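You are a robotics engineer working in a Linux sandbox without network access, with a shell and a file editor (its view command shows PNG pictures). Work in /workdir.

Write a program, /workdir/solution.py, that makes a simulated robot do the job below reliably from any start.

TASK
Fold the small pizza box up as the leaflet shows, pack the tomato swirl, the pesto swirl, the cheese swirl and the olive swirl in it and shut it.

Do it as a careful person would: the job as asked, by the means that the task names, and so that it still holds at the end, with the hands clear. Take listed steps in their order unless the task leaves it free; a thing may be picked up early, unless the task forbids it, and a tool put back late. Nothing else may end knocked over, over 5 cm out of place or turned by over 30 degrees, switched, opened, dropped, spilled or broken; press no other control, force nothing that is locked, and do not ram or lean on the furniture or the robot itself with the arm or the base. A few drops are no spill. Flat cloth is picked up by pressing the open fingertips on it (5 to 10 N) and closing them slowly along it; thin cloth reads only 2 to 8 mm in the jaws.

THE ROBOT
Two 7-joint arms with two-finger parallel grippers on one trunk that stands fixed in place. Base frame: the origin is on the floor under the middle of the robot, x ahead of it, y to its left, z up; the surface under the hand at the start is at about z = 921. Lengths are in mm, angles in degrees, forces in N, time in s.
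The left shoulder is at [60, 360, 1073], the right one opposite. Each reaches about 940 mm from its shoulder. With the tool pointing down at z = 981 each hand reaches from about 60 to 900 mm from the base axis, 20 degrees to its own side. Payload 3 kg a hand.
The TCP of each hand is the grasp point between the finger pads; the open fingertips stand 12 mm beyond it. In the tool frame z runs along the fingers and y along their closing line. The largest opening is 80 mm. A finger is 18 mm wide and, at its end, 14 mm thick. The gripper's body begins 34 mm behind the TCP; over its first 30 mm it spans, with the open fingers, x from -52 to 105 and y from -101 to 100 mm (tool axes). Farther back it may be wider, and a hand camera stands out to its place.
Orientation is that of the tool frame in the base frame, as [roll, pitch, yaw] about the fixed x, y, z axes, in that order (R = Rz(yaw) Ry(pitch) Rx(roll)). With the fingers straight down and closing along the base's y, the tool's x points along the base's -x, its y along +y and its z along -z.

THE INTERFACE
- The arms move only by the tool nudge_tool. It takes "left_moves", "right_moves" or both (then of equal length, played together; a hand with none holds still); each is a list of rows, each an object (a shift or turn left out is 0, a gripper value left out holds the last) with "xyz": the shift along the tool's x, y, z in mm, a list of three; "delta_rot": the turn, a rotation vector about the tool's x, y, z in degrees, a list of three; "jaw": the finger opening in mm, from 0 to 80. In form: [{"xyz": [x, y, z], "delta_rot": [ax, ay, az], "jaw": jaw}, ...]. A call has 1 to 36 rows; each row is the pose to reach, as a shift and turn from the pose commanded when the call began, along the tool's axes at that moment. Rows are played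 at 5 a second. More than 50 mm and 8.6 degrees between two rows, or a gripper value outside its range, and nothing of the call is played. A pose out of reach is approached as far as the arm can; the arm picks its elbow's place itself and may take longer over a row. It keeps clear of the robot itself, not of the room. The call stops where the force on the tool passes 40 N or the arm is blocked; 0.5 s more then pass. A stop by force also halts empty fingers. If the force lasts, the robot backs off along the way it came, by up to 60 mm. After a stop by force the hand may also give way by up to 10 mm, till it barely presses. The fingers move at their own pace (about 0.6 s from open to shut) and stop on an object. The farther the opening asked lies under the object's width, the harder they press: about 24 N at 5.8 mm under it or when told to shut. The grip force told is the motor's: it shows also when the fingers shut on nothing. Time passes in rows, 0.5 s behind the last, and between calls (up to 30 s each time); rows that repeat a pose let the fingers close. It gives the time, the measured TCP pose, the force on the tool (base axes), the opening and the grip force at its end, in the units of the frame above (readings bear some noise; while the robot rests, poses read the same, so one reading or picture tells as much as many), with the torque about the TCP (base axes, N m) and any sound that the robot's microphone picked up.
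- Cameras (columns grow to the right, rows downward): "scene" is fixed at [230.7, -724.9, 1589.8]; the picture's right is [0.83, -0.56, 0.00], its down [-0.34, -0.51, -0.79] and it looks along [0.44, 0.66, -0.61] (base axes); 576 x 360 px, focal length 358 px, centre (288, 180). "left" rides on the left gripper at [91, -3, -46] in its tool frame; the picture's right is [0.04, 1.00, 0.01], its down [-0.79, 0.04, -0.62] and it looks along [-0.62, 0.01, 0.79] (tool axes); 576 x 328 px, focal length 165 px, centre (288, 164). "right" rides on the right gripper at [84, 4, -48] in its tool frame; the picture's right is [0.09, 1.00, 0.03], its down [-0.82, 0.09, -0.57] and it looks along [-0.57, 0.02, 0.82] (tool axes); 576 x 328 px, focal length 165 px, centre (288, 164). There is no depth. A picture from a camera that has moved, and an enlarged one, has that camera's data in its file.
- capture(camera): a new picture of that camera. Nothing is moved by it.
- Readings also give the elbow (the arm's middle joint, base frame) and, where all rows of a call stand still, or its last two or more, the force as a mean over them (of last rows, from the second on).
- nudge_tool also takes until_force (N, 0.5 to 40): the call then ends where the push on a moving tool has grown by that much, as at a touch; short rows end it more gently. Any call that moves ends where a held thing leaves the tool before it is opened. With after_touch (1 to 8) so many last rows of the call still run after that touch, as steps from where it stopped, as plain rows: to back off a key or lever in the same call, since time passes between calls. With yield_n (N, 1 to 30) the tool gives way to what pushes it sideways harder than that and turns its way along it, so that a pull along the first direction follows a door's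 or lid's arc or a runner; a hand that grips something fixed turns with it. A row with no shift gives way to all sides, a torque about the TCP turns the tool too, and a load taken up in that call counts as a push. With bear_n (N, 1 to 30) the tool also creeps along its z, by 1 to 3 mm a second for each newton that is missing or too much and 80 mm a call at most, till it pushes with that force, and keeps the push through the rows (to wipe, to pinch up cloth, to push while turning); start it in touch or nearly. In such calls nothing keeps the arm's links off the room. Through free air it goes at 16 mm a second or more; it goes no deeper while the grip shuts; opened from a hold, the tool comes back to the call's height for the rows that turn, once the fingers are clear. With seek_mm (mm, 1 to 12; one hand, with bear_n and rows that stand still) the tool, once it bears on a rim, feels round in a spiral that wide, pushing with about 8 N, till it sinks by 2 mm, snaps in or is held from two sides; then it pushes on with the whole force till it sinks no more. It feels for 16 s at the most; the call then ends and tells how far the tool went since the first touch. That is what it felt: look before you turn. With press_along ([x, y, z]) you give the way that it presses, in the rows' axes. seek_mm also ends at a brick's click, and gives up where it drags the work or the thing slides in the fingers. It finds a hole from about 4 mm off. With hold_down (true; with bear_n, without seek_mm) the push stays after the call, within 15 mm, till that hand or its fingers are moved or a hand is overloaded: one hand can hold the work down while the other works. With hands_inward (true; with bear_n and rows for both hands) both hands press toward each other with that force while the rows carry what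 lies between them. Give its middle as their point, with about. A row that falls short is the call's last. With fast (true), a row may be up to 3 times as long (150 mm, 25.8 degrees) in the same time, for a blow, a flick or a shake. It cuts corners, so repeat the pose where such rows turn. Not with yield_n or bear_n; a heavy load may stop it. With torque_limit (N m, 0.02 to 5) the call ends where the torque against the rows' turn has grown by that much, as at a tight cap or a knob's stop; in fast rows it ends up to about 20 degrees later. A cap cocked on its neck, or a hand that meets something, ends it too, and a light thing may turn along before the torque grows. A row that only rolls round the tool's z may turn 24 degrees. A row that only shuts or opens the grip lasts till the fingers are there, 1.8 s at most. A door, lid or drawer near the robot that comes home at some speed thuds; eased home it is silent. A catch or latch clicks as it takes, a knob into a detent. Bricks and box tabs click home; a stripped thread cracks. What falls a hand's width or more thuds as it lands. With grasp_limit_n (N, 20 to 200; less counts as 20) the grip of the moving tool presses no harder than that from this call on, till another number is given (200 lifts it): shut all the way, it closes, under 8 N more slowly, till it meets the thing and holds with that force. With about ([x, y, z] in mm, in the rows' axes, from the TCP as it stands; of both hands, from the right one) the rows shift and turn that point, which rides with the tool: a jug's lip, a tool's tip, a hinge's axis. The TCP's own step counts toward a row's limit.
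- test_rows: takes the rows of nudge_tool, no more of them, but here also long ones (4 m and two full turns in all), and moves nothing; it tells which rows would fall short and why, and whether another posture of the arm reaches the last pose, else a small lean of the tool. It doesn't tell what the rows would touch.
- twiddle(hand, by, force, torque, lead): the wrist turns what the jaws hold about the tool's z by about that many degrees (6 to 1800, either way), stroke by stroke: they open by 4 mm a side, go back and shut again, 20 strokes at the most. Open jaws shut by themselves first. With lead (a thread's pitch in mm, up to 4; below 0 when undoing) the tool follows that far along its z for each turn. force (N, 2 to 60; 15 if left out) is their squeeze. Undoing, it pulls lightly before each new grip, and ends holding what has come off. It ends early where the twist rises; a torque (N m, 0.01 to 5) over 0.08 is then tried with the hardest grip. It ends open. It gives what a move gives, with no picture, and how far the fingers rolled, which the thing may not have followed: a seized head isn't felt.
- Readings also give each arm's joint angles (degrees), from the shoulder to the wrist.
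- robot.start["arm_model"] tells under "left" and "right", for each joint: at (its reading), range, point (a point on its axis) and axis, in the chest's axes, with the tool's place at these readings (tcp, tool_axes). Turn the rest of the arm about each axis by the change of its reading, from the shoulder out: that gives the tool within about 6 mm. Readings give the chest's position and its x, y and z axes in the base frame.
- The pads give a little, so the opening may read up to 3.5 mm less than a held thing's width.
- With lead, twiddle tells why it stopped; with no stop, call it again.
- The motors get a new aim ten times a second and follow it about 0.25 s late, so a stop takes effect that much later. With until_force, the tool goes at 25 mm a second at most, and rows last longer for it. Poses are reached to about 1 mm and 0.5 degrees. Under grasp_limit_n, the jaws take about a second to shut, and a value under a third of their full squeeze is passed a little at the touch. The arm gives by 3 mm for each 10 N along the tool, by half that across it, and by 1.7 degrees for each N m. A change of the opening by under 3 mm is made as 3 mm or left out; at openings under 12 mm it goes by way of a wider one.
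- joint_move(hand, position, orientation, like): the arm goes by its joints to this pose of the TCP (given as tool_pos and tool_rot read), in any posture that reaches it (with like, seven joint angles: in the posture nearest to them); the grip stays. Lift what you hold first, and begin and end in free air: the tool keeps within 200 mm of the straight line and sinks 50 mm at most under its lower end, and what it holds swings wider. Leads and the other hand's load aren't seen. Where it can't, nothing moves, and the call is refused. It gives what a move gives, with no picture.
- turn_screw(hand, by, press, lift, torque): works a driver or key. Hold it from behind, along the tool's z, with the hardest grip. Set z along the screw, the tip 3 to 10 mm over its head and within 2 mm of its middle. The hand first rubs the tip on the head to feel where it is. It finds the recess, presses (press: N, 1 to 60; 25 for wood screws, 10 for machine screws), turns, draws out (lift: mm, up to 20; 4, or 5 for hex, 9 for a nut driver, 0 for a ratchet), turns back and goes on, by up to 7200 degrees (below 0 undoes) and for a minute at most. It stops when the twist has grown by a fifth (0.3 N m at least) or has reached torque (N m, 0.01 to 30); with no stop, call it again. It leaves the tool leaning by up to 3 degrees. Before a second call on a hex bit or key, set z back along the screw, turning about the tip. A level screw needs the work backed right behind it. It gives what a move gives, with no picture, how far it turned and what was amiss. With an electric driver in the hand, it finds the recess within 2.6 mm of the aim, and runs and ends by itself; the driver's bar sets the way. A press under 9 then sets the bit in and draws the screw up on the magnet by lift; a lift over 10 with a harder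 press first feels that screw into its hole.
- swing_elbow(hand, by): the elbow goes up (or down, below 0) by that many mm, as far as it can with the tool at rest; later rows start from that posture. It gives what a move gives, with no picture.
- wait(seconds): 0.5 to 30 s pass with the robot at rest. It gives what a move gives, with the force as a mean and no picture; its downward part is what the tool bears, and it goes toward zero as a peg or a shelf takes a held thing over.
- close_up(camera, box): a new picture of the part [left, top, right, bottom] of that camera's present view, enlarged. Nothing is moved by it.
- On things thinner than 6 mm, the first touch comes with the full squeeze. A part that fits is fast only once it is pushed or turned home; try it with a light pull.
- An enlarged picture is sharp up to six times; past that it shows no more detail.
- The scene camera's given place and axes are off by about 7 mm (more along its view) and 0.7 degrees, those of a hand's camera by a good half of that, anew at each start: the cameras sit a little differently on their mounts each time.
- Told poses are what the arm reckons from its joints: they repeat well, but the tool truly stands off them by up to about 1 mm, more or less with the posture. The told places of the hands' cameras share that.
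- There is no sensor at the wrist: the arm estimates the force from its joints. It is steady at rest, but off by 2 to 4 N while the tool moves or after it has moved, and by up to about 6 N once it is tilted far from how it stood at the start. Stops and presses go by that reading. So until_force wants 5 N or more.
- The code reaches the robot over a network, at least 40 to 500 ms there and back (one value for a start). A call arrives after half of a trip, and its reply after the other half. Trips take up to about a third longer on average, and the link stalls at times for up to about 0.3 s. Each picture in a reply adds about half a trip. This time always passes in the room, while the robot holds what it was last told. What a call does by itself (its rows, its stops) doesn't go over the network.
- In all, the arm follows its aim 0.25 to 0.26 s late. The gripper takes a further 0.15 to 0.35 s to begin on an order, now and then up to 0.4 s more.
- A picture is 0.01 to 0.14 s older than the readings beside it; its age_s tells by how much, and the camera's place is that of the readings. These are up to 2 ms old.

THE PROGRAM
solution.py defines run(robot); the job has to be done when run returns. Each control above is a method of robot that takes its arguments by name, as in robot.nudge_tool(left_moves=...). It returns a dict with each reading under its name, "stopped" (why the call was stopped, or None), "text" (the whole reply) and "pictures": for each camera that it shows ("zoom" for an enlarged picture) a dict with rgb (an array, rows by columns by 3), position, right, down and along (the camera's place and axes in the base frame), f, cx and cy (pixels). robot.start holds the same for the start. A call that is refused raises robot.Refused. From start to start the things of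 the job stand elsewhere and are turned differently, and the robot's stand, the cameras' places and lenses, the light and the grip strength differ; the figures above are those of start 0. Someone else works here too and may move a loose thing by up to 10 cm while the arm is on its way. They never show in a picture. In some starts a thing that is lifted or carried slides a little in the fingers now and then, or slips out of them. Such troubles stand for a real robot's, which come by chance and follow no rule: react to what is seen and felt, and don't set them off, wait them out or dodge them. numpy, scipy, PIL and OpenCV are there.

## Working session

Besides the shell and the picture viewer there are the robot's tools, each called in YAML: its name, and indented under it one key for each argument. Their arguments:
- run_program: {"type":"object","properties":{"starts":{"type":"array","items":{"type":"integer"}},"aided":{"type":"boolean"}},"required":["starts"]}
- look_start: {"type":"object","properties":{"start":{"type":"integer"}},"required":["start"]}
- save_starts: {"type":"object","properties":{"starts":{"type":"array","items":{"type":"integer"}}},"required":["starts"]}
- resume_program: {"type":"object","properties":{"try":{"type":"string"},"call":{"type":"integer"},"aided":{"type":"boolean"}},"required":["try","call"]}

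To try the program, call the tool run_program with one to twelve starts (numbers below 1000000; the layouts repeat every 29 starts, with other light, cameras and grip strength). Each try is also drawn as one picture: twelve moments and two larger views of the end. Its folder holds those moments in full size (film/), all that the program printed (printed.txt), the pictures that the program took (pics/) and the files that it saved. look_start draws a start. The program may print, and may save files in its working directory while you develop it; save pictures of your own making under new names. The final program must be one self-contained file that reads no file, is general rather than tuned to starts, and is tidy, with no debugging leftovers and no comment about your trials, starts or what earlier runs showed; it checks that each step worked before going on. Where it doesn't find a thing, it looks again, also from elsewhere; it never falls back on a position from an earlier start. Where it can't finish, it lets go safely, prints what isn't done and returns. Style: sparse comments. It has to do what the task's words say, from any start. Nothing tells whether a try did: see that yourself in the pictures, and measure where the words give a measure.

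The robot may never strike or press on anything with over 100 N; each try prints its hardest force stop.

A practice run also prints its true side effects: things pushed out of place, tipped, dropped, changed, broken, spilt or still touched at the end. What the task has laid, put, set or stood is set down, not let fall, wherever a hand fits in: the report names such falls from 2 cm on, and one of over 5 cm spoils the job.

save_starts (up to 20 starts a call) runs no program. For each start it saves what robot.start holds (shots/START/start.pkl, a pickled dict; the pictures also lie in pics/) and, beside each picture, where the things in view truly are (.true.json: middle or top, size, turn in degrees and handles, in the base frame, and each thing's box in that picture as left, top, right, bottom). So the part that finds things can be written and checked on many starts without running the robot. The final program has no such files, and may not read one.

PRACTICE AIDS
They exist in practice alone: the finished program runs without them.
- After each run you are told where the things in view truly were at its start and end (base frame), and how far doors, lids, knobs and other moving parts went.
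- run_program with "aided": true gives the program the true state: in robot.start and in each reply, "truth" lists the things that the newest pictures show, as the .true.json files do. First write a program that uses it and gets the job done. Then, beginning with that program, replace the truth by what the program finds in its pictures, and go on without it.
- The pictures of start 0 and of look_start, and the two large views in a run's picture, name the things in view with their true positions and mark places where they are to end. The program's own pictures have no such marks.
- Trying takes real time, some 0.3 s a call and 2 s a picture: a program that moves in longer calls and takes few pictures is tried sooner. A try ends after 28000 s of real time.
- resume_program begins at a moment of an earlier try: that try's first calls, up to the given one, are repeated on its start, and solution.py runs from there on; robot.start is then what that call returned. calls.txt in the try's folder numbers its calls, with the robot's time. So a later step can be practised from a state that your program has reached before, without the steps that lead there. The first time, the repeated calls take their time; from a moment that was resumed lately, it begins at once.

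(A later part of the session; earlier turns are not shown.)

```bash
cd /workdir && cat src/job.py
```

```text
class Job(Hands):
    """Looks, decides on the next move and checks what it did."""

    def __init__(self, robot):
        super().__init__(robot)
        self.mounts = dict.fromkeys((*SIDES, 'scene'), np.zeros(6))
        self.card_tint = dict.fromkeys(self.mounts, .3)
        self.room = None
        self.focus = -78
        self.doubt = 8
        self.kept = []

    def snap(self, camera):
        picture = self.robot.capture(camera=camera)['pictures'][camera]
        hand = (*self.rig.pose(camera), self.rig.last[camera + '_opening']) if camera in SIDES else None
        return picture, camera, hand

    def view(self, shot, pastry=False):
        picture, camera, hand = shot
        return View(picture, self.box.o[2], camera, hand, self.mounts[camera], pastry * self.card_tint[camera])

    def fit_box(self, views, place, moved=(), search=0):
        """The match, place and crease angles that best explain the views, from a guess."""
        def bodies(q):
            return [Frame(q[:3], q[3]).world(b) for b in folded(q[4:])]

        angles = list(self.angles.values())
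        for span in (search, search / 5) if search else ():
            steps = np.linspace(-span, span, 15)
            place = best_place(views, folded(angles), place.o[2], place.o[0] + steps, place.o[1] + steps,
                               place.yaw + steps / 3)
        spread = [12, 12, self.doubt, 5] + [12 if c in moved else 2 * (a > 8) for c, a in self.angles.items()]
        q, _, match = fit_outline(views, bodies, [*place.o, place.yaw, *angles], spread)
        for i in map(CREASES.index, moved):
            trials = np.tile(q, (35, 1))
            trials[:, 4 + i] = np.arange(0, 140, 4)
            q = max(trials, key=lambda t: sum(v.agreement(bodies(t)) for v in views) - abs(t[4 + i] - angles[i]))
        if moved:
            q, _, match = fit_outline(views, bodies, q, spread, (5, 3, 2.5))
        return match.mean(), Frame(q[:3], wrap(q[3])), dict(zip(CREASES, q[4:]))

    def survey(self, moved=()):
        """Finds the box, and at first the rest of the scene, from high above the table."""
        for shift in (0, 70, -70):
            shots = []
            for left, right, yaw, lean in (((420, 230), (420, -230), 0, 25), ((550, 200), (510, -300), -30, 5)):
                self.travel({s: (vec(x, y + shift, 1250), down(a, X, lean), 80)
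                             for s, (x, y), a in (('left', left, 0), ('right', right, yaw))})
                shots += [self.snap(s) for s in SIDES]
            views = [self.view(shot) for shot in shots + [self.snap('scene')]]
            if not self.room:
                edge = find_table_edge(views[:4], self.box.o[2])
                swirls = find_swirls([self.view(shot, True) for shot in shots], edge, 4)
                if len(swirls) < 4 or distance(swirls, swirls.mean(0)).max() > 190:
                    continue
                self.room = Room(edge, find_posts(views[:4], edge), swirls.mean(0))
            place = best_place(views, folded(self.angles.values()), self.box.o[2],
                               np.arange(300, 900, 25), np.arange(-500, 250, 25), np.arange(0, 360, 10))
            match, *found = max((self.fit_box(views, p, moved, 35)
                                 for p in (place, Frame(place.world((-156, 0, 0)), place.yaw + 180))),
                                key=lambda f: f[0])
            self.note('survey', match, self.room.edge.o, self.room.board, self.room.posts.n, self.room.posts.maxes)
            if match > .35:
                self.box, self.angles = found
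                return
        raise Failed('the box or the swirls are not to be seen')

    def viewpoints(self):
        line = turn(Z, np.clip(wrap(2 * self.box.yaw) / 2, -45, 20)) @ Y
        middle = self.box.world((self.focus, 0, 190))
        for s in SIDES:
            p = middle + 115 * SIGN[s] * line
            middle += within_reach(s, p, 735) - p
        return {s: (middle + 88 * k * line, down(heading(-k * line), k * line, 8), 80) for s, k in SIGN.items()}

    def look(self, *moved):
        """Measures the box anew, above all the creases named."""
        for _ in range(4):
            aimed = self.box
            self.travel(self.viewpoints())
            views = [self.view(self.snap(s)) for s in SIDES]
            found = self.fit_box(views, aimed, moved)
            for search in (35, 150):
                if found[0] < .72:
                    found = max(found, self.fit_box(views, aimed, moved, search), key=lambda f: f[0])
            self.seen(found, moved)
            if found[0] < (.4 if self.doubt else .55):
                self.survey(moved)
                continue
            _, self.box, self.angles = found
            if distance(aimed.o, self.box.o) < 60:
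                return
        raise Failed('the box cannot be measured')

    def attempt(self, move, *args, expect=None):
        """Makes a move, gets the hands free if it goes wrong, and looks at what came of it."""
        try:
            move(*args)
            worked = True
        except Failed as trouble:
            print('A move failed:', trouble)
            self.note('failed', look=True)
            self.get_clear()
            worked = False
        self.angles.update(expect or {})
        self.look(*expect or ())
        return worked

    def get_clear(self):
        g = self.rig
        g.carrying = False
        for _ in range(3):
            g.cmd = {s: g.pose(s) for s in SIDES}
            jaws = {s: max(g.last[s + '_opening'], 64) if g.last[s + '_opening'] > .8 else None for s in SIDES}
            if g.go({s: [(*g.cmd[s], jaws[s])] * 5 + [self.lifted(s)] for s in SIDES}, mm=20):
                break

    def feel_height(self, *sides):
        g, b, heights = self.rig, self.box, []
        for s in sides:
            spots = b.world(grid((-230, -115, 0), (0,), (CARD,)))
            p = spots[np.minimum(self.room.ease(s, spots[:, :2]), self.room.depth(spots) - 60).argmax()]
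            reach = 6 + 4 * self.doubt
            self.travel({s: (p + Z * (12 + reach), down(0), 0), OTHER[s]: self.aside(OTHER[s], Frame(p, 0))})
            if g.go({s: [(p + Z * (12 - reach), down(0))]}, mm=2.5, until_force=7):
                raise Failed('the table is not where it was seen')
            heights.append(g.spot(s)[2] - CARD)
            self.let_go(s)
        self.note('height', heights)
        b.o[2] = np.mean(heights)

    def calibrate(self):
        """Finds how the hands' cameras sit by viewing the flat blank from all round."""
        b, shots = self.box, []
        for s in SIDES:
            p = within_reach(s, b.world((-60, 0, 0)), 660)
            for i, (swing, z, lean) in enumerate(((90, 152, 0), (0, 230, 10), (-90, 152, -5), (-175, 220, 0))):
                yaw = heading(p - SHOULDER[s]) + swing * SIGN[s]
                pose = p + Z * z, down(yaw, turn(Z, yaw) @ X, lean), 80
                (self.rig.fly if i else self.travel)({s: pose, OTHER[s]: self.aside(OTHER[s], Frame(p + 50 * Y * -SIGN[s], 0))})
                shots.append(self.snap(s))
        views = [self.view(shot) for shot in shots]
        flat, part = folded(self.angles.values()), {'left': slice(3, 9), 'right': slice(9, 15)}
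        q, _, match = fit_outline(views, lambda q: [Frame((*q[:2], b.o[2]), q[2]).world(body) for body in flat],
                                  [*b.o[:2], b.yaw] + [0] * 12, [10, 10, 3] + [3, 3, 5, .4, .4, .4] * 2,
                                  mounts=lambda q, view: q[part[view.side]])
        self.note('calibrated', q, match * 100)
        if match.min() > .55:
            self.mounts.update({s: q[part[s]] for s in SIDES})
            self.doubt = 0
            card = b.world(grid(range(-80, 81, 20), range(-80, 81, 20), (CARD,)))
            for s in SIDES:
                self.card_tint[s] = np.median(mean_seen([v for v in views if v.side == s], lambda v: v.tint, card))

    def off(self, goal):
        return distance(self.box.o, goal.o) + 3 * abs(wrap(self.box.yaw - goal.yaw))

    def lay_out(self):
        """Slides the blank to where both hands can work on it."""
        self.survey()
        for _ in range(3):
            before = self.box
            self.feel_height('right')
            self.doubt = .01
            self.look()
            if self.off(before) < 40:
                break
        goal = self.room.stage('tray')
        for _ in range(14):
            if self.off(goal) > 18:
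                way = self.room.route(self.box, goal)
                spots, count = self.room.stroke(way)
                self.note('stroke', goal.o, goal.yaw, spots.ravel(), way[max(count - 1, 0)], len(way))
                if count > 1:
                    self.attempt(self.slide, way[1:count], dict(zip(SIDES, spots)))
                else:
                    step = 90 * unit(goal.world((-78, 0, 0))[:2] - self.box.world((-78, 0, 0))[:2])
                    self.attempt(self.slide, [way[0] + (*step, 0)], {'right': vec(-60, 0)})
            elif self.doubt:
                self.feel_height(*SIDES)
                self.attempt(self.calibrate)
            else:
                self.focus = -20
                return
        raise Failed('the blank would not go to its place')

    def bring(self, goal):
        for _ in range(3):
            if self.off(goal) > 18:
                self.attempt(self.carry, 'left', goal)

    def crease(self, name, target, limit, fold, pry=None):
        """Folds past the target, by as much as the card has been springing back, until the crease rests there."""
        over = 0
        for _ in range(6):
            now = self.angles[name]
            if now > target - 5 or (over == limit and now > target - 20):
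                return
            if pry and now < 9:
                self.attempt(self.pry, *pry(), expect={name: 17})
                continue
            over = min(limit, max(target / np.median(self.kept or .62), over + 6 * (now > target - 20)))
            if self.attempt(*fold(), now, over, expect={name: over * np.median(self.kept or .6)}):
                self.kept += [self.angles[name] / over] * int(.42 < self.angles[name] / over < .85)
        if self.angles[name] < target - 10:
            raise Failed('the %s will not stay folded' % name)

    def raise_flaps(self, flaps):
        """Each flap: its crease, target, limit, and what gives the arguments of its folding and its prying."""
        for name, *_, pry in flaps:
            for _ in range(3):
                if self.angles[name] < 9:
                    self.attempt(self.pry, *pry(), expect={name: 17})
        for flap in flaps:
            self.crease(*flap)

    def fold_sides(self):
        def side(s, k):
            hinge, out = vec(0, 86.5 * k, 0), Y * k
            return (s + ' side', 83, 142,
                    lambda: (self.fold_over, s, self.presser((0, -40 * k), -out, 8), hinge, out, 42),
                    lambda: (s, self.presser((0, -43 * k), -out, 20 if self.angles[OTHER[s] + ' side'] < 40 else 10),
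                             hinge, out, 51, 0))

        self.raise_flaps([side(s, k) for s, k in SIGN.items()])

    def fold_ears(self):
        for end, name, target, limit in ((1, ' front ear', 83, 155), (-1, ' back ear', 97, 170)):
            for s in SIDES:
                self.crease(s + name, target, limit, lambda: (self.push_ear, s, end))

    def fold_front(self):
        self.rig.clicks = 0
        for _ in range(6):
            if self.angles['front'] < 28:
                self.attempt(self.lift_front, 'right', expect={'front': 47})
                continue
            self.attempt(self.roll_front, 'right', expect={
                'front': 90, 'top': 80, 'inner': 100, 'left side': 89, 'right side': 89,
                'left front ear': 90, 'right front ear': 90})
            if self.rig.clicks and self.angles['front'] > 80:
                self.attempt(self.press_front, 'right')
                return
        raise Failed('the tabs did not click home')

    def fold_lid(self):
        def wing(s, k):
            out = Y * k
            return (s + ' wing', 97, 172,
                    lambda: (self.fold_over, s, self.presser((-195, -42 * k), -out, 8), vec(-262, 82.2 * k, 0), out, 34),
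                    lambda: (s, self.presser((-215, -42 * k), -out, 20 if self.angles[OTHER[s] + ' wing'] < 40 else 10),
                             vec(-252, 82.2 * k, 0), out, 42.3, -15 * k))

        flap = ('flap', 72, 150,
                lambda: (self.fold_over, 'left', self.presser((-190, 0), X, 8), vec(-315.8, 0, 0), -X, 34),
                lambda: ('left', self.presser((-185, 18), X, 18), vec(-315.8, -19, 0), -X, 41.7, -105))
        self.focus = -190
        self.bring(self.room.stage('wings'))
        self.raise_flaps([flap] + [wing(s, k) for s, k in SIGN.items()])

    def fit_swirl(self, views, guess):
        """(x, y, foot, width, height) of a swirl, and each view's match."""
        q, _, match = fit_outline(views, lambda q: [bun(*q)], guess, [8, 8, 6, 4, 1.5])
        return q, match

    def see_swirls(self, spot):
        z, views = self.box.o[2], []
        yaw = heading(spot - SHOULDER['left'])
        for k in (1, -1):
            p = within_reach('left', vec(*spot[:2], z + 165) + turn(Z, yaw) @ vec(10, 35 * k, 0), 735)
            self.travel({'left': (p, down(yaw - 15 * k), 80), 'right': self.aside('right', self.box, Frame(p, 0))})
            views.append(self.view(self.snap('left'), True))
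        fits = [self.fit_swirl(views, (*p[:2], z + 9, 53, 25.5)) for p in find_swirls(views, self.room.edge, 6)]
        self.note('swirls', *[np.r_[q, m * 100] for q, m in fits])
        return [(q, views) for q, match in fits
                if match.mean() > .45 and 40 < q[3] < 66 and q[2] < z + 24 and distance(q, spot) < 230]

    def grasp_for(self, swirl, others):
        """The turn of the hand that leaves the fingers the most room."""
        p, width = vec(*swirl[:2], swirl[2] + 9), swirl[3]
        back = unit((SHOULDER['left'] - p) * (1, 1, 0))
        lean = np.clip((distance(p, SHOULDER['left']) - 765) / 3.6, 0, 25)
        card = np.vstack([np.linspace(b, np.roll(b, 1, axis=0), 20).reshape(-1, 3)
                          for b in folded(self.angles.values())])
        things = np.vstack([self.box.world(card[card[:, 2] > 20])] + [bun(*q) for q in others])

        def room(yaw):
            near = np.abs((things - p) @ turn(Z, yaw))[:, :2] - (0, width / 2 + 13)
            return min(12, np.linalg.norm(np.maximum(np.abs(near) - (9, 7), 0), axis=1).min())

        turned = max(range(-85, 86, 5), key=lambda a: room(heading(-back) + a) - abs(a) * (1 + lean / 4) / 40)
        return p, down(heading(-back) + turned, back, lean), lean

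    def holds(self, view, body):
        return lookup(view.yellow, view.project(body * .7 + body.mean(0) * .3)).mean() > .7

    def transfer(self, swirl, views, others, spot):
        """Takes a swirl with a light squeeze and sets it down at a spot of the tray."""
        g, s = self.rig, 'left'
        p, R, _ = self.grasp_for(swirl, others)
        self.travel({s: (p + Z * 80, R, 80)})
        swirl, match = self.fit_swirl(views + [self.view(self.snap(s), True)], swirl)
        self.note('hover', swirl, match * 100)
        if match[-1] < .4:
            return
        p, R, lean = self.grasp_for(swirl, others)
        p, width = p - 12 * R[:, 2], swirl[3]
        g.fly({s: (p + Z * 45, R, width + 11)})
        self.work(s, [(p, R)], mm=8)
        self.work(s, [(p, R, width - 6)] * 6)
        self.note('grip', g.last[s + '_opening'], g.last[s + '_gripper_force'])
        in_hand = (bun(*swirl) - p) @ R

        def at(z):
            return self.box.pose((*spot, z), down(45))

        g.fly({s: self.lifted(s, 80)})
        for _ in range(3):
            self.work(s, g.sweep(s, g.cmd[s], at(80), 20), mm=25)
            shot, aimed = self.snap(s), self.box
            body = g.pose(s)[0] + in_hand @ g.pose(s)[1].T
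            if not self.holds(self.view(shot, True), body):
                print('A swirl has left the fingers.')
                return
            views = [self.view(shot), self.view(self.snap('right'))]
            views[0].hide(body * 1.2 - body.mean(0) * .2)
            found = self.fit_box(views, aimed)
            if found[0] < .5:
                found = max(found, self.fit_box(views, aimed, search=150), key=lambda f: f[0])
            self.seen(found, ())
            if found[0] > .5:
                self.box = found[1]
            if self.off(aimed) < 12:
                break
        floor = CARD + 10 + width / 2 * sin(lean)
        g.carrying = True
        g.go({s: [at(70), at(floor + 3), at(floor)]}, mm=8)
        g.carrying = False
        self.note('set', look=True)
        self.work(s, [(*g.cmd[s], width + 5)] * 5 + [self.lifted(s, 60)], mm=12)

    def pack(self):
        places = [self.room.board]
        self.bring(self.room.stage('pack', self.box))
        for _ in range(12):
            swirls = []
            for place in places:
                if len(swirls) < 4:
                    for q, views in self.see_swirls(place):
                        swirls += [(q, views)] * all(distance(q, known) > 30 for known, _ in swirls)
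            half = max([q[3] for q, _ in swirls], default=54) / 2
            free, loose = list(mirrored((half + 4, half + 4), (-half - 4, half + 4))), []
            for q, views in swirls:
                at = self.box.local(q[:3])[:2]
                if np.abs(at).min() > half - 4 and np.abs(at).max() < 76 - half:
                    free = [spot for spot in free if (spot * at).min() < 0]
                else:
                    loose.append((q, views))
            if not free:
                return
            if loose:
                q, views = min(loose, key=lambda item: distance(item[0], self.box.o))
                others = [other for other, _ in swirls if other is not q]
                spot = max(free, key=lambda spot: distance(self.box.world((*spot, 0)), self.room.board))
                try:
                    self.transfer(q, views, others, spot)
                except Failed as trouble:
                    print('A move failed:', trouble)
                    self.get_clear()
            between = (self.box.o + self.room.board) / 2
            places = [self.box.o, self.room.board, between, between - 200 * X, self.room.board + 150 * Y]
        raise Failed('not all four swirls are in the box')

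    def swing_lid(self):
        self.lift_lid('left')
        self.lower_lid('left')
        self.tuck_flap('left')

    def shut(self):
        self.look()
        self.bring(self.room.stage('lid', self.box))
        self.focus = 0
        self.attempt(self.swing_lid, expect={'back': 89, 'lid': 91, 'flap': 90})
        if self.angles['back'] + self.angles['lid'] < 172:
            raise Failed('the lid stands open')


def run(robot):
    job = Job(robot)
    steps = [('laying out the blank', job.lay_out), ('the sides', job.fold_sides), ('the ears', job.fold_ears),
             ('the front wall', job.fold_front), ('the wings and flap', job.fold_lid),
             ('packing the swirls', job.pack), ('shutting the lid', job.shut)]
    for i, (_, step) in enumerate(steps):
        try:
            step()
        except (Failed, robot.Refused) as trouble:
            job.get_clear()
            print('Stopped: %s. Not done: %s.' % (trouble, ', '.join(name for name, _ in steps[i:])))
            return
    print('The box is folded, packed and shut.')
```

```bash
cd /workdir && cat src/vision.py; cat tmp/x2.py
```

```text
# The blank, flat, in the box's frame: parent panel, a point of the crease, the way out from it, corners.
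def strip(u0, v0, u1, v1=None):
    return [(u0, v0), (u0, -v0), (u1, -(v1 or v0)), (u1, v1 or v0)]


CARD = 3.2
PANELS = {
    'base': (None, (0, 0), X, strip(-91.5, 86.5, 91.5)),
    'front': ('base', (91.5, 0), X, strip(91.5, 87.5, 142.5)),
    'top': ('front', (142.5, 0), X, strip(142.5, 87.5, 149.6, 83.5)),
    'inner': ('top', (149.6, 0), X, strip(149.6, 83.5, 199.5, 81)),
    'back': ('base', (-91.5, 0), -X, strip(-91.5, 87, -142.7)),
    'lid': ('back', (-142.7, 0), -X, strip(-142.7, 82.2, -315.8)),
    'flap': ('lid', (-315.8, 0), -X, strip(-315.8, 77, -357.5, 66))}
for _s, _k in SIGN.items():
    for _name, _parent, _at, _out, _corners in (
            ('side', 'base', (0, 86.5), Y * _k, [(88.3, 86.5), (88.3, 137.5), (-88.3, 137.5), (-88.3, 86.5)]),
            ('front ear', _s + ' side', (88.3, 0), X,
             [(88.3, 89.5), (148, 89.5), (148, 126), (128, 135.5), (88.3, 135.5)]),
            ('back ear', _s + ' side', (-88.3, 0), -X,
             [(-88.3, 89.5), (-146.3, 89.5), (-146.3, 126), (-126, 135.5), (-88.3, 135.5)]),
            ('wing', 'lid', (0, 82.2), Y * _k,
             [(-149, 82.2), (-151, 93), (-172, 113), (-196, 124.5), (-291.5, 124.5), (-308.5, 82.2)])):
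        PANELS[_s + ' ' + _name] = (_parent, vec(*_at) * (1, _k), _out, np.array(_corners) * (1, _k))
CREASES = list(PANELS)[1:]
SLABS = {name: np.array([(u, v, z) for z in (0, CARD) for u, v in p[3]]) for name, p in PANELS.items()}


def folded(angles):
    """The corners of each panel with the creases at these angles."""
    place = {'base': (np.eye(3), np.zeros(3))}
    for name, a in zip(CREASES, angles):
        parent, at, out, _ = PANELS[name]
        (R, t), Q, p = place[parent], turn((out[1], -out[0], 0), a), vec(*at, CARD / 2)
        place[name] = (R @ Q, t + R @ (p - Q @ p))
    return [SLABS[name] @ R.T + t for name, (R, t) in place.items()]


def bun(x, y, foot, width, height):
    round_ = np.arange(0, 360, 20)
    return np.vstack([np.c_[x + r * width * cos(round_), y + r * width * sin(round_), 0 * round_ + foot + z * height]
                      for z, r in ((0, .43), (.2, .485), (.45, .5), (.75, .475), (1, .39))])


def lookup(image, px, outside=0):
    flat = np.clip(px.reshape(-1, 2), -9, 9999).astype(np.float32) - .5
    n = len(flat)
    flat = np.pad(flat, ((0, 2048 - n % 2048), (0, 0))).reshape(-1, 2048, 2)
    return cv2.remap(image, flat, None, cv2.INTER_LINEAR, borderValue=outside).ravel()[:n].reshape(px.shape[:-1])


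def grid(*axes):
    return np.stack(np.meshgrid(*axes, indexing='ij'), -1).reshape(-1, len(axes)).astype(float)


class View:
    """A picture, with maps of what the fingers leave open and of what is yellower than the table.

    With beyond set to the card's tint, only pastry counts as yellow.
    """

    def __init__(self, picture, table_z, side=None, hand=None, mount=np.zeros(6), beyond=0):
        self.side, self.mount = side, mount
        self.eye = vec(*picture['position'])
        self.axes = np.array([picture[k] for k in ('right', 'down', 'along')], float)
        self.f, self.centre = picture['f'], vec(picture['cx'], picture['cy'])
        self.rgb = cv2.GaussianBlur(np.asarray(picture['rgb'], np.float32), (0, 0), .8)
        warm, blue = self.rgb[..., :2].mean(2), self.rgb[..., 2]
        self.open = np.ones(blue.shape, np.float32)
        if hand:
            p, R, jaw = hand
            for k in (1, -1):
                finger = np.vstack([grid((-13, 13), (-4, 19), (-6, 16)), grid((-18, 18), (-4, 32), (-36,))])
                self.hide(p + (finger + Y * jaw / 2) * (1, k, 1) @ R.T)
            self.open[-30:] = 0
        px = self.project(grid(np.arange(360, 900, 12), np.arange(-550, 450, 12), (table_z,)))
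        px = px[lookup(self.open, px) > .99]
        tint = np.log((warm + 10) / (blue + 10))
        tints, greys = (lookup(tint, px), lookup(warm, px)) if len(px) > 50 else (tint.ravel(), warm.ravel())
        table = tints < np.percentile(tints, 25) + .15
        self.tint = tint - np.float32(np.median(tints[table]) + beyond)
        self.light = warm / np.float32(np.median(greys[table]))
        self.yellow = np.clip((self.tint - .09) / .12, 0, 1)
        sure = (self.tint > .2) & (self.open > 0)
        self.blue = blue - warm * np.float32(np.median(blue[sure] / warm[sure]) if sure.any() else .6)

    @property
    def vote(self):
        return (2 * self.yellow - 1) * self.open

    def hide(self, body):
        cv2.fillConvexPoly(self.open, cv2.convexHull(self.project(body).astype(np.int32)), 0)

    def project(self, P, mount=None):
        m = self.mount if mount is None else mount
        q = (P - self.eye) @ (Rot.from_rotvec(m[3:], degrees=True).as_matrix() @ self.axes).T + m[:3]
        return np.where(q[..., 2:] > 8, self.centre + self.f * q[..., :2] / np.maximum(q[..., 2:], 8), -1e5)

    def outline(self, bodies):
        """Points (two corner numbers and a share) and normals on the joint outline of convex bodies."""
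        found, hulls, first = [np.zeros((0, 7))], [], 0
        for px in bodies:
            if px.min() > -1e4:
                a = cv2.convexHull(px.astype(np.float32), returnPoints=False)[:, 0]
                b = np.roll(a, -1)
                d = px[b] - px[a]
                length = np.linalg.norm(d, axis=1) + 1e-9
                normal = np.c_[d[:, 1], -d[:, 0]] / length[:, None]
                hulls.append((normal, (normal * px[a]).sum(1)))
                for i, j, n, count in zip(a, b, normal, np.minimum(np.round(length / 3), 60).astype(int)):
                    t = (np.arange(count)[:, None] + .5) / max(count, 1)
                    found.append(np.c_[np.tile((first + i, first + j, *n), (count, 1)), t, px[i] + t * (px[j] - px[i])])
            first += len(px)
        found = np.vstack(found)
        normal, px = found[:, 2:4], found[:, 5:]

        def covered(by):
            return sum((((px + by * normal) @ n.T < c).all(1) for n, c in hulls), np.zeros(len(px))) > 0

        keep = ~covered(.5) & ~covered(2) & ~covered(4) & covered(-2.5)
        keep &= (lookup(self.open, px + 4 * normal) > .99) & (lookup(self.open, px - 4 * normal) > .99)
        return found[keep, 0].astype(int), found[keep, 1].astype(int), found[keep, 4:5], normal[keep]

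    def edges(self, px, normal, reach):
        """How far along each normal the yellow ends; nan where it doesn't."""
        t = np.arange(-reach - 2.5, reach + 2.6, .25)
        line = px[:, None] + t[:, None] * normal[:, None]
        across = normal[:, None, ::-1] * (1, -1)
        blue = sum(lookup(self.blue, line + k * across) for k in (-1, 0, 1))
        tint = sum(lookup(self.tint, line + k * across) for k in (-1, 0, 1)) / 3
        inside, outside = tint[:, :-20], tint[:, 20:]
        step = (blue[:, 14:-6] - blue[:, 6:-14]) * (inside > .13) * (outside < np.minimum(.2, inside - .08))
        best = step.argmax(1)
        return np.where((step.max(1) > 0) & (best > 0) & (best < step.shape[1] - 1), t[best + 10], np.nan)

    def agreement(self, bodies):
        mask = np.zeros(self.vote.shape, np.uint8)
        for px in map(self.project, bodies):
            if px.min() > -1e4:
                cv2.fillConvexPoly(mask, cv2.convexHull((px * 8 - 4).astype(np.int32)), 1, shift=3)
        return float((self.vote * mask).sum())


def fit_outline(views, shape, guess, spread, reaches=(9, 6, 4, 2.5, 2.5), mounts=lambda q, view: None):
    """Fits shape(q) to the yellow outline. Gives q, its errors and, per view, the share of outline that matches."""
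    guess, spread = np.append(guess, 0), np.append(spread, .4)
    q, free = guess.copy(), np.flatnonzero(spread)
    for reach in reaches:
        bodies = shape(q[:-1])
        cuts = np.cumsum([len(b) for b in bodies])[:-1]
        nudged = [q] + [q + .01 * spread * (np.arange(len(q)) == i) for i in free[:-1]]
        corners = [np.vstack(shape(p[:-1])) for p in nudged]
        rows, gaps, match = [], [], []
        for view in views:
            px = np.array([view.project(c, mounts(p, view)) for c, p in zip(corners, nudged)])
            i, j, t, normal = view.outline(np.split(px[0], cuts))
            px = px[:, i] + t * (px[:, j] - px[:, i])
            gap = view.edges(px[0], normal, reach) - q[-1]
            ok = np.isfinite(gap)
            rows.append(np.c_[((px[1:] - px[0]) * normal).sum(2).T * 100, np.full(len(i), spread[-1])][ok])
            gaps.append(gap[ok])
            match.append((np.abs(gap[ok]) < 1.5).sum() / max(len(gap), 20))
        J, gap, prior = np.vstack(rows), np.concatenate(gaps), (guess - q)[free] / spread[free]
        step = np.zeros(len(free))
        for width in np.geomspace(reach, max(.6, reach / 6), 6):
            W = J.T / (1 + ((gap - J @ step) / width) ** 2)
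            H = W @ J + np.eye(len(free))
            step = np.linalg.solve(H, W @ gap + prior)
        q[free] += step * spread[free]
    error = np.zeros(len(q))
    error[free] = np.sqrt(np.diag(np.linalg.inv(H))) * spread[free]
    return q[:-1], error[:-1], np.array(match)


def best_place(views, bodies, z, xs, ys, yaws):
    """The place at which most of the box falls on yellow."""
    spots = np.vstack([(b[:len(b) // 2] - b.mean(0)) * k + b.mean(0) for b in bodies for k in (.8, .4)])
    shifts = grid(xs, ys, (z,))
    score = np.array([sum(lookup(v.vote, v.project(shifts[:, None] + spots @ turn(Z, yaw).T)).mean(1) for v in views)
                      for yaw in yaws])
    i, j = np.unravel_index(score.argmax(), score.shape)
    return Frame(shifts[j], yaws[i])


def mean_seen(views, image, P, least=1):
    """The mean of a map over the views that show each point; 0 where too few do."""
    seen = [(lookup(v.open, v.project(P)) > .99, lookup(image(v).astype(np.float32), v.project(P))) for v in views]
    count = sum(ok for ok, _ in seen)
    return sum(ok * value for ok, value in seen) / np.maximum(count, 1) * (count >= least)


def find_table_edge(views, z):
    """The near edge, as a frame whose x points onto the table."""
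    lines, ys = grid(np.arange(120, 440, 4), np.arange(-12, 12.1, .75)), np.arange(-600, 500, 12)
    P = np.stack(np.broadcast_arrays(lines[:, :1] - ys * np.tan(np.radians(lines[:, 1:])), ys, z), -1)
    score = 0
    for v in views:
        on, off = v.project(P + 7 * X), v.project(P - 7 * X)
        inside = lookup(v.light, on)
        plain = (lookup(v.vote, on) < -.5) & (lookup(v.vote, off) < 0) & (inside > .65)
        score += (np.clip(inside - lookup(v.light, off), 0, .25) * plain).sum(1)
    x, yaw = lines[score.argmax()]
    return Frame((x, 0, z), yaw)


def find_posts(views, edge):
    """Spots where something dark stands on the table."""
    P = edge.world(grid(np.arange(60, 620, 10), np.arange(-760, 100, 10), (0,)))
    dark = [mean_seen(views, lambda v: v.light < .68, P + Z * h, 2) for h in (25, 45, 65)]
    return P[np.mean(dark, axis=0) > .7, :2]


def find_swirls(views, edge, count):
    """Rough middles of round orange things with no orange about them."""
    xs, ys = np.arange(0, 580, 4), np.arange(-500, 660, 4)
    P = edge.world(grid(xs, ys, (25,))).reshape(len(xs), len(ys), 3)
    orange = mean_seen(views, lambda v: v.yellow, P).astype(np.float32)
    r = np.hypot(*np.mgrid[-12:13, -12:13]) * 4
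    disc, ring = r < 21, (r > 35) & (r < 48)
    score = cv2.filter2D(orange, -1, disc / disc.sum() - ring / ring.sum())
    found = []
    while len(found) < count and score.max() > .45:
        found.append(P[np.unravel_index(score.argmax(), score.shape)])
        score[np.linalg.norm(P - found[-1], axis=2) < 42] = 0
    return np.reshape(found, (-1, 3))

def run(robot):
    self = Job(robot); g = self.rig; s, t = 'right', 'left'
    first = 41
    way = [self.on_front(s, *(front_point(first, 0, 0, 44) + (22, 0)), 12, 45, -36)]
    way += [self.on_front(s, *front_point(*a), lean, 45, -36) for *a, lean in (
        (first, 0, 0, 44, 12), (55, 3, 3, 44, 14), (70, 5, 5, 44, 18), (90, 6, 6, 40, 22), (92, 12, 8, 25, 24), (92, 35, 10, 25, 26), (91, 60, 12, 25, 28))]
    way += [self.on_front(s, u, z, 28, 45, -22.5) for u, z in ((72, 54), (71, 46))]
    def grip(tilt, jaw):
        return self.box.pose((-58, 86.5 - 32 * sin(tilt), 33), turn(X, tilt) @ down(0, -X, 22), jaw)
    self.travel({t: self.wall_grip(t, -58, 22), s: way[0]}); self.pinch(t)
    self.work(t, [grip(1.5, 0)])
    self.work(s, way, mm=6); self.note('w', look=True)
    self.work(t, [grip(.5, 0)])
    self.work(s, [self.on_front(s, u, z, 28, 45, -22.5) for u, z in ((63, 47), (55, 48))], mm=6); self.note('w', look=True)
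    for u, z, lean, jaw in ((95.5, 29, 22, 43), (95, 28, 14, 40), (94.5, 26, 6, 36), (94, 23, 0, 32), (94.5, 19, -3, 29), (95.5, 15, -6, 29)):
        ok = g.go({s: [self.on_front(s, u, z, lean, jaw, jaw / 2)] * 3}); self.note('d', look=True)
        if not ok: return
    self.work(s, [self.on_front(s, 94, 15, -5, 0, 10)] + [self.on_front(s, 93.3, 14, -3, 0, 4.8)] * 5)
    self.note('shut', self.rig.last[s + '_opening'], look=True)
    for z in (12, 9, 6, 3, 0):
        ok = g.go({s: [self.on_front(s, 88.3, z, -3, 0)] * 2}); self.note('palm', z, look=True)
        if not ok: break
    g.go({s: [self.on_front(s, 88.3, 10, 0, 0)] * 2}); self.note('up', look=True)
    self.seat_tabs(s)
    self.note('end', look=True)
```

```bash
cd /workdir; ls runs | tail -30; for r in 056_start1 059_start1 060_start1; do echo == $r; tail -25 runs/$r/log.txt | cut -c1-330; done
```

```text
Run 29: crease is stiff to ~7 deg then nearly constant moment -> hinges yield one after another (front wall, wall top, inner). Front wall passes between splayed sides (98) and swings ears in -> hold side upright, pull contact outward before inner wall goes below level.
Run 31: holder lifts tray 14 so pad gets chain edge high -> works. Roll OK; unheld side's ear got dragged to 106 and popped back at 13 N (improve). 'held thing left the tool' stops occur while jaws close on springy card -> ignore.
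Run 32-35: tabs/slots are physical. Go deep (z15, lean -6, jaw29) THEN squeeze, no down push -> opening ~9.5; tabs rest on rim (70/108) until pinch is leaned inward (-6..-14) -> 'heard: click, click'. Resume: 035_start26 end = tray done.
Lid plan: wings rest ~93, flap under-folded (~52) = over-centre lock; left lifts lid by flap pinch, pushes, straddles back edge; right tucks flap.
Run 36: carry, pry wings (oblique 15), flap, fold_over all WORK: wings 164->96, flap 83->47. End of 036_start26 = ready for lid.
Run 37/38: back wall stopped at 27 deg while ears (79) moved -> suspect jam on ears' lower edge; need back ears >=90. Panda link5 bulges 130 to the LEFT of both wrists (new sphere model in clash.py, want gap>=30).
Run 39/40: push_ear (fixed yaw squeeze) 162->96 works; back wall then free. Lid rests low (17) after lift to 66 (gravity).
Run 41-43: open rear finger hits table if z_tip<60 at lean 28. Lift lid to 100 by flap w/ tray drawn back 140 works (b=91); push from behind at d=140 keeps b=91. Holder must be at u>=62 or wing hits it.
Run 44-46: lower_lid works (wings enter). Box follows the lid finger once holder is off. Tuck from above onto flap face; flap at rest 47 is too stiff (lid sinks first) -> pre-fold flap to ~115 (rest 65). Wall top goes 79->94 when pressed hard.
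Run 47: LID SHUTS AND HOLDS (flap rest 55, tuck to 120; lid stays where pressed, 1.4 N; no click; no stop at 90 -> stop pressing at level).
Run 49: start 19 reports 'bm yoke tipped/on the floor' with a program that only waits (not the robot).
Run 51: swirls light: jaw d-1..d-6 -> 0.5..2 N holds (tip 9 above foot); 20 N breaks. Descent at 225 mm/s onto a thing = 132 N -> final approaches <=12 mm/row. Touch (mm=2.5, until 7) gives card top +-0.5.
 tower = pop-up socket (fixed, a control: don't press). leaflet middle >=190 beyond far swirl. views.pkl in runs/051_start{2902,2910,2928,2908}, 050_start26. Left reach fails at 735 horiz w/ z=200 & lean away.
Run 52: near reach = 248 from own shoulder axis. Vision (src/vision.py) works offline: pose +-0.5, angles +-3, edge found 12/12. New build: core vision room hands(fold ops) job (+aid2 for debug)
042_start26
043_start26
044_start26
045_start26
046_start26
047_start26
048_start13
048_start16
048_start19
048_start20
048_start22
048_start9
049_start19
050_start26
051_start2902
051_start2908
051_start2910
051_start2915
051_start2926
051_start2928
052_start20
053_start1
053_start26
054_start1
055_start1
056_start1
057_start1
058_start1
059_start1
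060_start1
== 056_start1
227 526  SEEN 0.78 [463.2 -51.7 926.2] -35.7 true-est [ 0.8 -0.1 -0.2] 0.3 *front 45/44
227 526 >> roll_front right front
232 542    level | l [-58.7  87.4  32.9] F [-5.  0.  2.] j2.8 | r [ 78.4 -13.4  46.2] F [ 3. -3. 12.] j45.4 | true-est [-0.3  0.1 -0.2] -0.2 front 91 top 23 inner 72 ls 89 lfe 95 lbe 98 rs 79 rfe 94 rbe 95
233    ! stopped in row 11 (right hand): the force on the tool passed its limit at 48 N (the readings are from after the stop); the commanded pose is now the measured one
   PRINT A move failed: a hand was stopped
234 545    failed | l [-58.9  88.1  32.8] F [-3.  2.  2.] j2.8 | r [ 76.4 -11.   43.5] F [ 2. -2.  8.] j32.2 | true-est [-0.1  0.9 -0.2] -0.0 front 90 top 23 inner 96 ls 89 lfe 90 lbe 98 rs 82 rfe 92 rbe 95
238 554  SEEN 0.82 [461.8 -49.5 926.2] -36.0 true-est [ 0.8 -0.  -0.2] 0.2 *front 51/51 *top 6/14 *inner 58/50 *ls 83/82 *lfe 87/86 *rs 82/80 *rfe 83/85
238 554 >> roll_front right front
243 566    level | l [-58.9  88.6  32.9] F [-7.  3.  4.] j2.8 | r [ 82.  -14.2  49.8] F [11. -3.  4.] j49.8 | true-est [-3.2  0.1 -0.2] -1.3 tilt 1 front 67 top -6 inner 97 ls 90 lfe 88 lbe 98 rs 79 rfe 85 rbe 95
244    ! stopped in row 18 (right hand): the force on the tool passed its limit at 40 N (the readings are from after the stop); the commanded pose is now the measured one
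   PRINT A move failed: a hand was stopped
245 570    failed | l [-58.3  89.5  33. ] F [0. 0. 2.] j2.8 | r [ 82.1 -12.3  30.4] F [3. 0. 3.] j45.4 | true-est [-1.1  1.6 -0.2] -0.4 front 77 top -6 inner 126 ls 90 lfe 89 lbe 98 rs 90 rfe 89 rbe 95
249 579  SEEN 0.81 [458.6 -44.5 926.2] -36.7 true-est [ 0.  -0.1 -0.2] 0.1 *front 51/51 *top -2/6 *inner 75/67 *ls 83/82 *lfe 88/86 *rs 83/80 *rfe 83/85
249 579 >> roll_front right front
254 592    level | l [-59.3  86.7  33.3] F [-10.   1.   6.] j2.8 | r [ 81.4 -15.1  48.9] F [10. -3.  2.] j48.8 | true-est [-3.2 -1.5 -0.2] -0.8 tilt 1 front 68 top -9 inner 108 ls 90 lfe 88 lbe 98 rs 79 rfe 85 rbe 95
255    ! stopped in row 17 (right hand): the force on the tool passed its limit at 43 N (the readings are from after the stop); the commanded pose is now the measured one
   PRINT A move failed: a hand was stopped
256 596    failed | l [-58.4  87.2  33.2] F [-1. -1.  2.] j2.8 | r [ 79.7 -12.1  32. ] F [1. 2. 5.] j44.6 | true-est [-0.7  0.6 -0.2] 0.1 front 79 top -11 inner 131 ls 90 lfe 89 lbe 98 rs 90 rfe 89 rbe 95
260 604  SEEN 0.81 [452.5 -37.7 926.2] -37.1 true-est [ 0.3 -0.2 -0.2] 0.3 *front 51/51 *top 20/2 *inner 56/74 *ls 82/82 *lfe 87/86 *rs 83/79 *rfe 83/85
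260 604 >> roll_front right front
265 618    level | l [-59.6  86.4  33.1] F [-9.  2.  5.] j2.8 | r [ 80.8 -14.6  48.1] F [ 9. -2.  2.] j48.8 | true-est [-3.7 -2.2 -0.2] -1.1 tilt 1 front 68 top -9 inner 109 ls 90 lfe 88 lbe 97 rs 79 rfe 85 rbe 95
   PRINT A move failed: the right hand fell short of its pose
267 622    failed | l [-58.9  85.9  32.9] F [1. 0. 2.] j2.8 | r [ 79.2 -12.   31.4] F [-3. -9. 38.] j44.8 | true-est [-1.8 -0.5 -0.2] -0.3 front 80 top -7 inner 129 ls 90 lfe 90 lbe 97 rs 91 rfe 91 rbe 95
268 626 FAILED the right hand fell short of its pose
   PRINT Stopped: the right hand fell short of its pose. Not done: the front wall, the wings and flap, packing the swirls, shutting the lid.
== 059_start1
234 541    w | l [-58.6  84.5  33.6] F [-2. -1.  3.] j2.8 | r [114.4 -14.   70.6] F [ 3. -2.  4.] j44.8 | true-est [-0.1 -1.5 -0.2] -0.1 front 90 top 12 inner 9 ls 92 lfe 90 lbe 98 rs 78 rfe 92 rbe 95
236 542    w | l [-58.8  84.6  33.6] F [-3. -1.  1.] j2.8 | r [100.7 -14.6  62.2] F [4. 0. 6.] j44.8 | true-est [-0.3 -1.6 -0.2] -0.3 front 91 top 32 inner 13 ls 92 lfe 92 lbe 98 rs 78 rfe 95 rbe 95
238 543    w | l [-58.9  84.8  33.6] F [-1. -0.  1.] j2.8 | r [ 96.5 -13.9  57.2] F [5. 1. 9.] j44.8 | true-est [-0.7 -1.  -0.2] -0.4 front 91 top 37 inner 18 ls 92 lfe 94 lbe 98 rs 78 rfe 97 rbe 95
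240 544    w | l [-58.9  84.7  33.6] F [-0. -0.  2.] j2.8 | r [ 94.3 -13.9  53.9] F [ 2. -2. 16.] j45.6 | true-est [-0.7 -1.  -0.2] -0.4 front 91 top 39 inner 24 ls 92 lfe 94 lbe 98 rs 79 rfe 97 rbe 95
250 546    w | l [-58.9  84.7  33.6] F [-1.  0.  1.] j2.8 | r [ 91.9 -13.9  48.7] F [ 0. -3. 16.] j45.8 | true-est [-0.6 -1.1 -0.2] -0.3 front 90 top 54 inner 26 ls 92 lbe 98 rs 82 rfe 99 rbe 95
252 547    w | l [-58.9  84.7  33.6] F [-1. -0.  1.] j2.8 | r [ 90.6 -13.8  43.4] F [ 0. -4. 17.] j46.0 | true-est [-0.6 -1.1 -0.2] -0.3 front 90 top 67 inner 29 ls 92 lbe 98 rs 86 rfe 100 rbe 95
254 548    w | l [-59.   84.5  33.6] F [-2.  0.  1.] j2.8 | r [ 85.7 -13.8  42.8] F [ 5. -1. 12.] j45.2 | true-est [-0.8 -1.2 -0.2] -0.1 front 90 top 68 inner 29 ls 92 lbe 98 rs 86 rfe 100 rbe 95
256 550    w | l [-58.9  84.7  33.6] F [-1.  0.  1.] j2.8 | r [ 76.1 -13.9  41.4] F [3. 1. 8.] j45.0 | true-est [-0.6 -1.1 -0.2] -0.3 front 90 top 70 inner 28 ls 92 lbe 98 rs 87 rfe 100 rbe 95
== 060_start1
233 542    w | l [-59.2  85.5  33.4] F [-3.  0.  2.] j2.8 | r [ 93.7 -14.   46.6] F [ 5. -5. 30.] j46.2 | true-est [-0.  -0.9 -0.2] 0.1 front 91 top 25 inner 70 ls 91 lfe 104 lbe 98 rs 80 rfe 94 rbe 95
236 545    w | l [-58.8  86.2  33.2] F [-1.  1.  1.] j2.8 | r [ 75.  -14.1  38.4] F [ 1. -2.  5.] j45.2 | true-est [ 0.2 -0.5 -0.2] -0.3 front 90 top 29 inner 79 ls 90 lfe 90 lbe 98 rs 82 rfe 93 rbe 95
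238 546    d | l [-58.8  86.1  33.2] F [0. 1. 0.] j2.8 | r [ 75.3 -13.7  38.9] F [3. 1. 6.] j42.2 | true-est [ 0.6 -0.5 -0.2] 0.1 front 90 top 29 inner 82 ls 90 lfe 90 lbe 98 rs 82 rfe 93 rbe 95
240 547    d | l [-58.9  85.9  33.1] F [ 0.  1. -0.] j2.8 | r [ 75.4 -13.7  35.4] F [ 1. -1.  8.] j39.6 | true-est [ 0.6 -0.5 -0.2] 0.1 front 90 top 28 inner 93 ls 90 lfe 90 lbe 98 rs 83 rfe 92 rbe 95
241    ! stopped in row 3 (right hand): the held thing left the tool; the commanded pose is now the measured one
242 549    d | l [-59.1  85.8  33.1] F [-0.  1. -0.] j2.8 | r [ 76.  -13.3  31.6] F [ 2. -2.  4.] j36.0 | true-est [ 0.5 -0.6 -0.2] 0.2 front 90 top 30 inner 101 ls 90 lfe 90 lbe 98 rs 84 rfe 90 rbe 95
244 551    d | l [-59.   85.7  33.1] F [ 1.  0. -0.] j2.8 | r [ 78.1 -13.5  25.7] F [2. 2. 7.] j32.2 | true-est [ 0.5 -0.6 -0.2] 0.2 front 89 top 33 inner 109 ls 90 lfe 90 lbe 98 rs 85 rfe 90 rbe 95
245    ! stopped in row 3 (right hand): the held thing left the tool; the commanded pose is now the measured one
246 554    d | l [-58.9  85.7  33.2] F [-0.  0. -1.] j2.8 | r [ 80.  -13.6  19.4] F [ 1. -3.  3.] j29.0 | true-est [ 0.5 -0.6 -0.2] 0.2 front 90 top 36 inner 115 ls 90 lfe 90 lbe 98 rs 86 rfe 90 rbe 95
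248 555    d | l [-58.9  85.7  33.1] F [-0.  0. -0.] j2.8 | r [ 81.1 -13.6  14.5] F [ 4. -0.  4.] j29.2 | true-est [ 0.6 -0.8 -0.2] 0.2 front 90 top 35 inner 120 ls 90 lfe 90 lbe 98 rs 87 rfe 90 rbe 95
250 557    shut 9.0 | l [-59.2  86.1  33.2] F [-3. -1.  3.] j2.8 | r [ 89.  -14.2  13.9] F [ 5. -1.  2.] j9.0 | true-est [-0.1 -0.8 -0.2] -0.0 front 91 top 56 inner 123 ls 90 lfe 90 lbe 98 rs 88 rfe 90 rbe 95
252 558    palm 12.0 | l [-59.6  86.1  33.3] F [-3. -1.  2.] j2.8 | r [ 88.6 -14.1  13.2] F [ 5. -1.  4.] j9.0 | true-est [-0.4 -0.5 -0.2] -0.0 front 91 top 58 inner 122 ls 90 lfe 90 lbe 98 rs 88 rfe 90 rbe 95
254 559    palm 9.0 | l [-59.6  86.1  33.3] F [-2. -0.  2.] j2.8 | r [ 88.7 -13.9  13.2] F [ 1. -3. 11.] j9.0 | true-est [-0.4 -0.5 -0.2] -0.0 front 90 top 58 inner 121 ls 90 lfe 90 lbe 98 rs 88 rfe 90 rbe 95
256 560    palm 6.0 | l [-59.6  86.1  33.3] F [-0.  0.  1.] j2.8 | r [ 88.8 -13.9  13.1] F [-1. -6. 21.] j9.0 | true-est [-0.3 -0.6 -0.2] 0.1 front 90 top 59 inner 120 ls 90 lfe 90 lbe 98 rs 88 rfe 90 rbe 95
258 561    palm 3.0 | l [-59.7  85.9  33.3] F [-9. -0. 10.] j2.8 | r [ 88.8 -13.9  13.1] F [ 0. -7. 25.] j9.0 | true-est [-0.3 -0.6 -0.2] 0.1 front 90 top 60 inner 120 ls 90 lfe 90 lbe 98 rs 88 rfe 90 rbe 95
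260 562    palm 0.0 | l [-59.7  85.9  33.3] F [1. 1. 1.] j2.8 | r [ 88.8 -13.7  13. ] F [ -1. -12.  35.] j9.0 | true-est [-0.3 -0.6 -0.2] 0.1 front 90 top 60 inner 119 ls 90 lfe 90 lbe 98 rs 88 rfe 90 rbe 95
262 564    up | l [-59.5  85.8  33.7] F [-1.  1.  1.] j2.8 | r [ 88.7 -13.5  12.9] F [ 1. -3. 10.] j8.8 | true-est [ 0.2 -0.5 -0.2] 0.4 front 90 top 60 inner 120 ls 90 lfe 90 lbe 98 rs 88 rfe 90 rbe 95
264 567    seat 0.0 10.0 | l [-59.9  86.2  33.3] F [-3.  1.  2.] j2.8 | r [ 89.  -13.5  13.4] F [ 6. -2.  5.] j10.0 | true-est [-0.6 -0.1 -0.2] 0.1 front 90 top 60 inner 120 ls 91 lfe 90 lbe 98 rs 88 rfe 90 rbe 95
266 572    seat 0.0 11.8 | l [-60.2  86.5  33.5] F [-4.  2.  2.] j2.8 | r [ 90.1 -14.   28.8] F [ 8. -3.  6.] j11.8 | true-est [ 0.   1.1 -0.2] 0.3 tilt 1 front 90 top 60 inner 120 ls 92 lfe 90 lbe 98 rs 88 rfe 90 rbe 95
268 578    seat 0.0 11.4 | l [-60.   86.3  33.2] F [-3.  2.  1.] j2.8 | r [ 89.5 -14.4  21.5] F [ 8. -2.  7.] j11.4 | true-est [-0.6 -0.1 -0.2] 0.1 front 90 top 60 inner 119 ls 91 lfe 90 lbe 98 rs 88 rfe 90 rbe 95
272 583    end | true-est [-0.7 -1.4 -0.2] 0.2 front 52 top 33 inner 72 ls 82 lfe 86 lbe 97 rs 80 rfe 85 rbe 95
```

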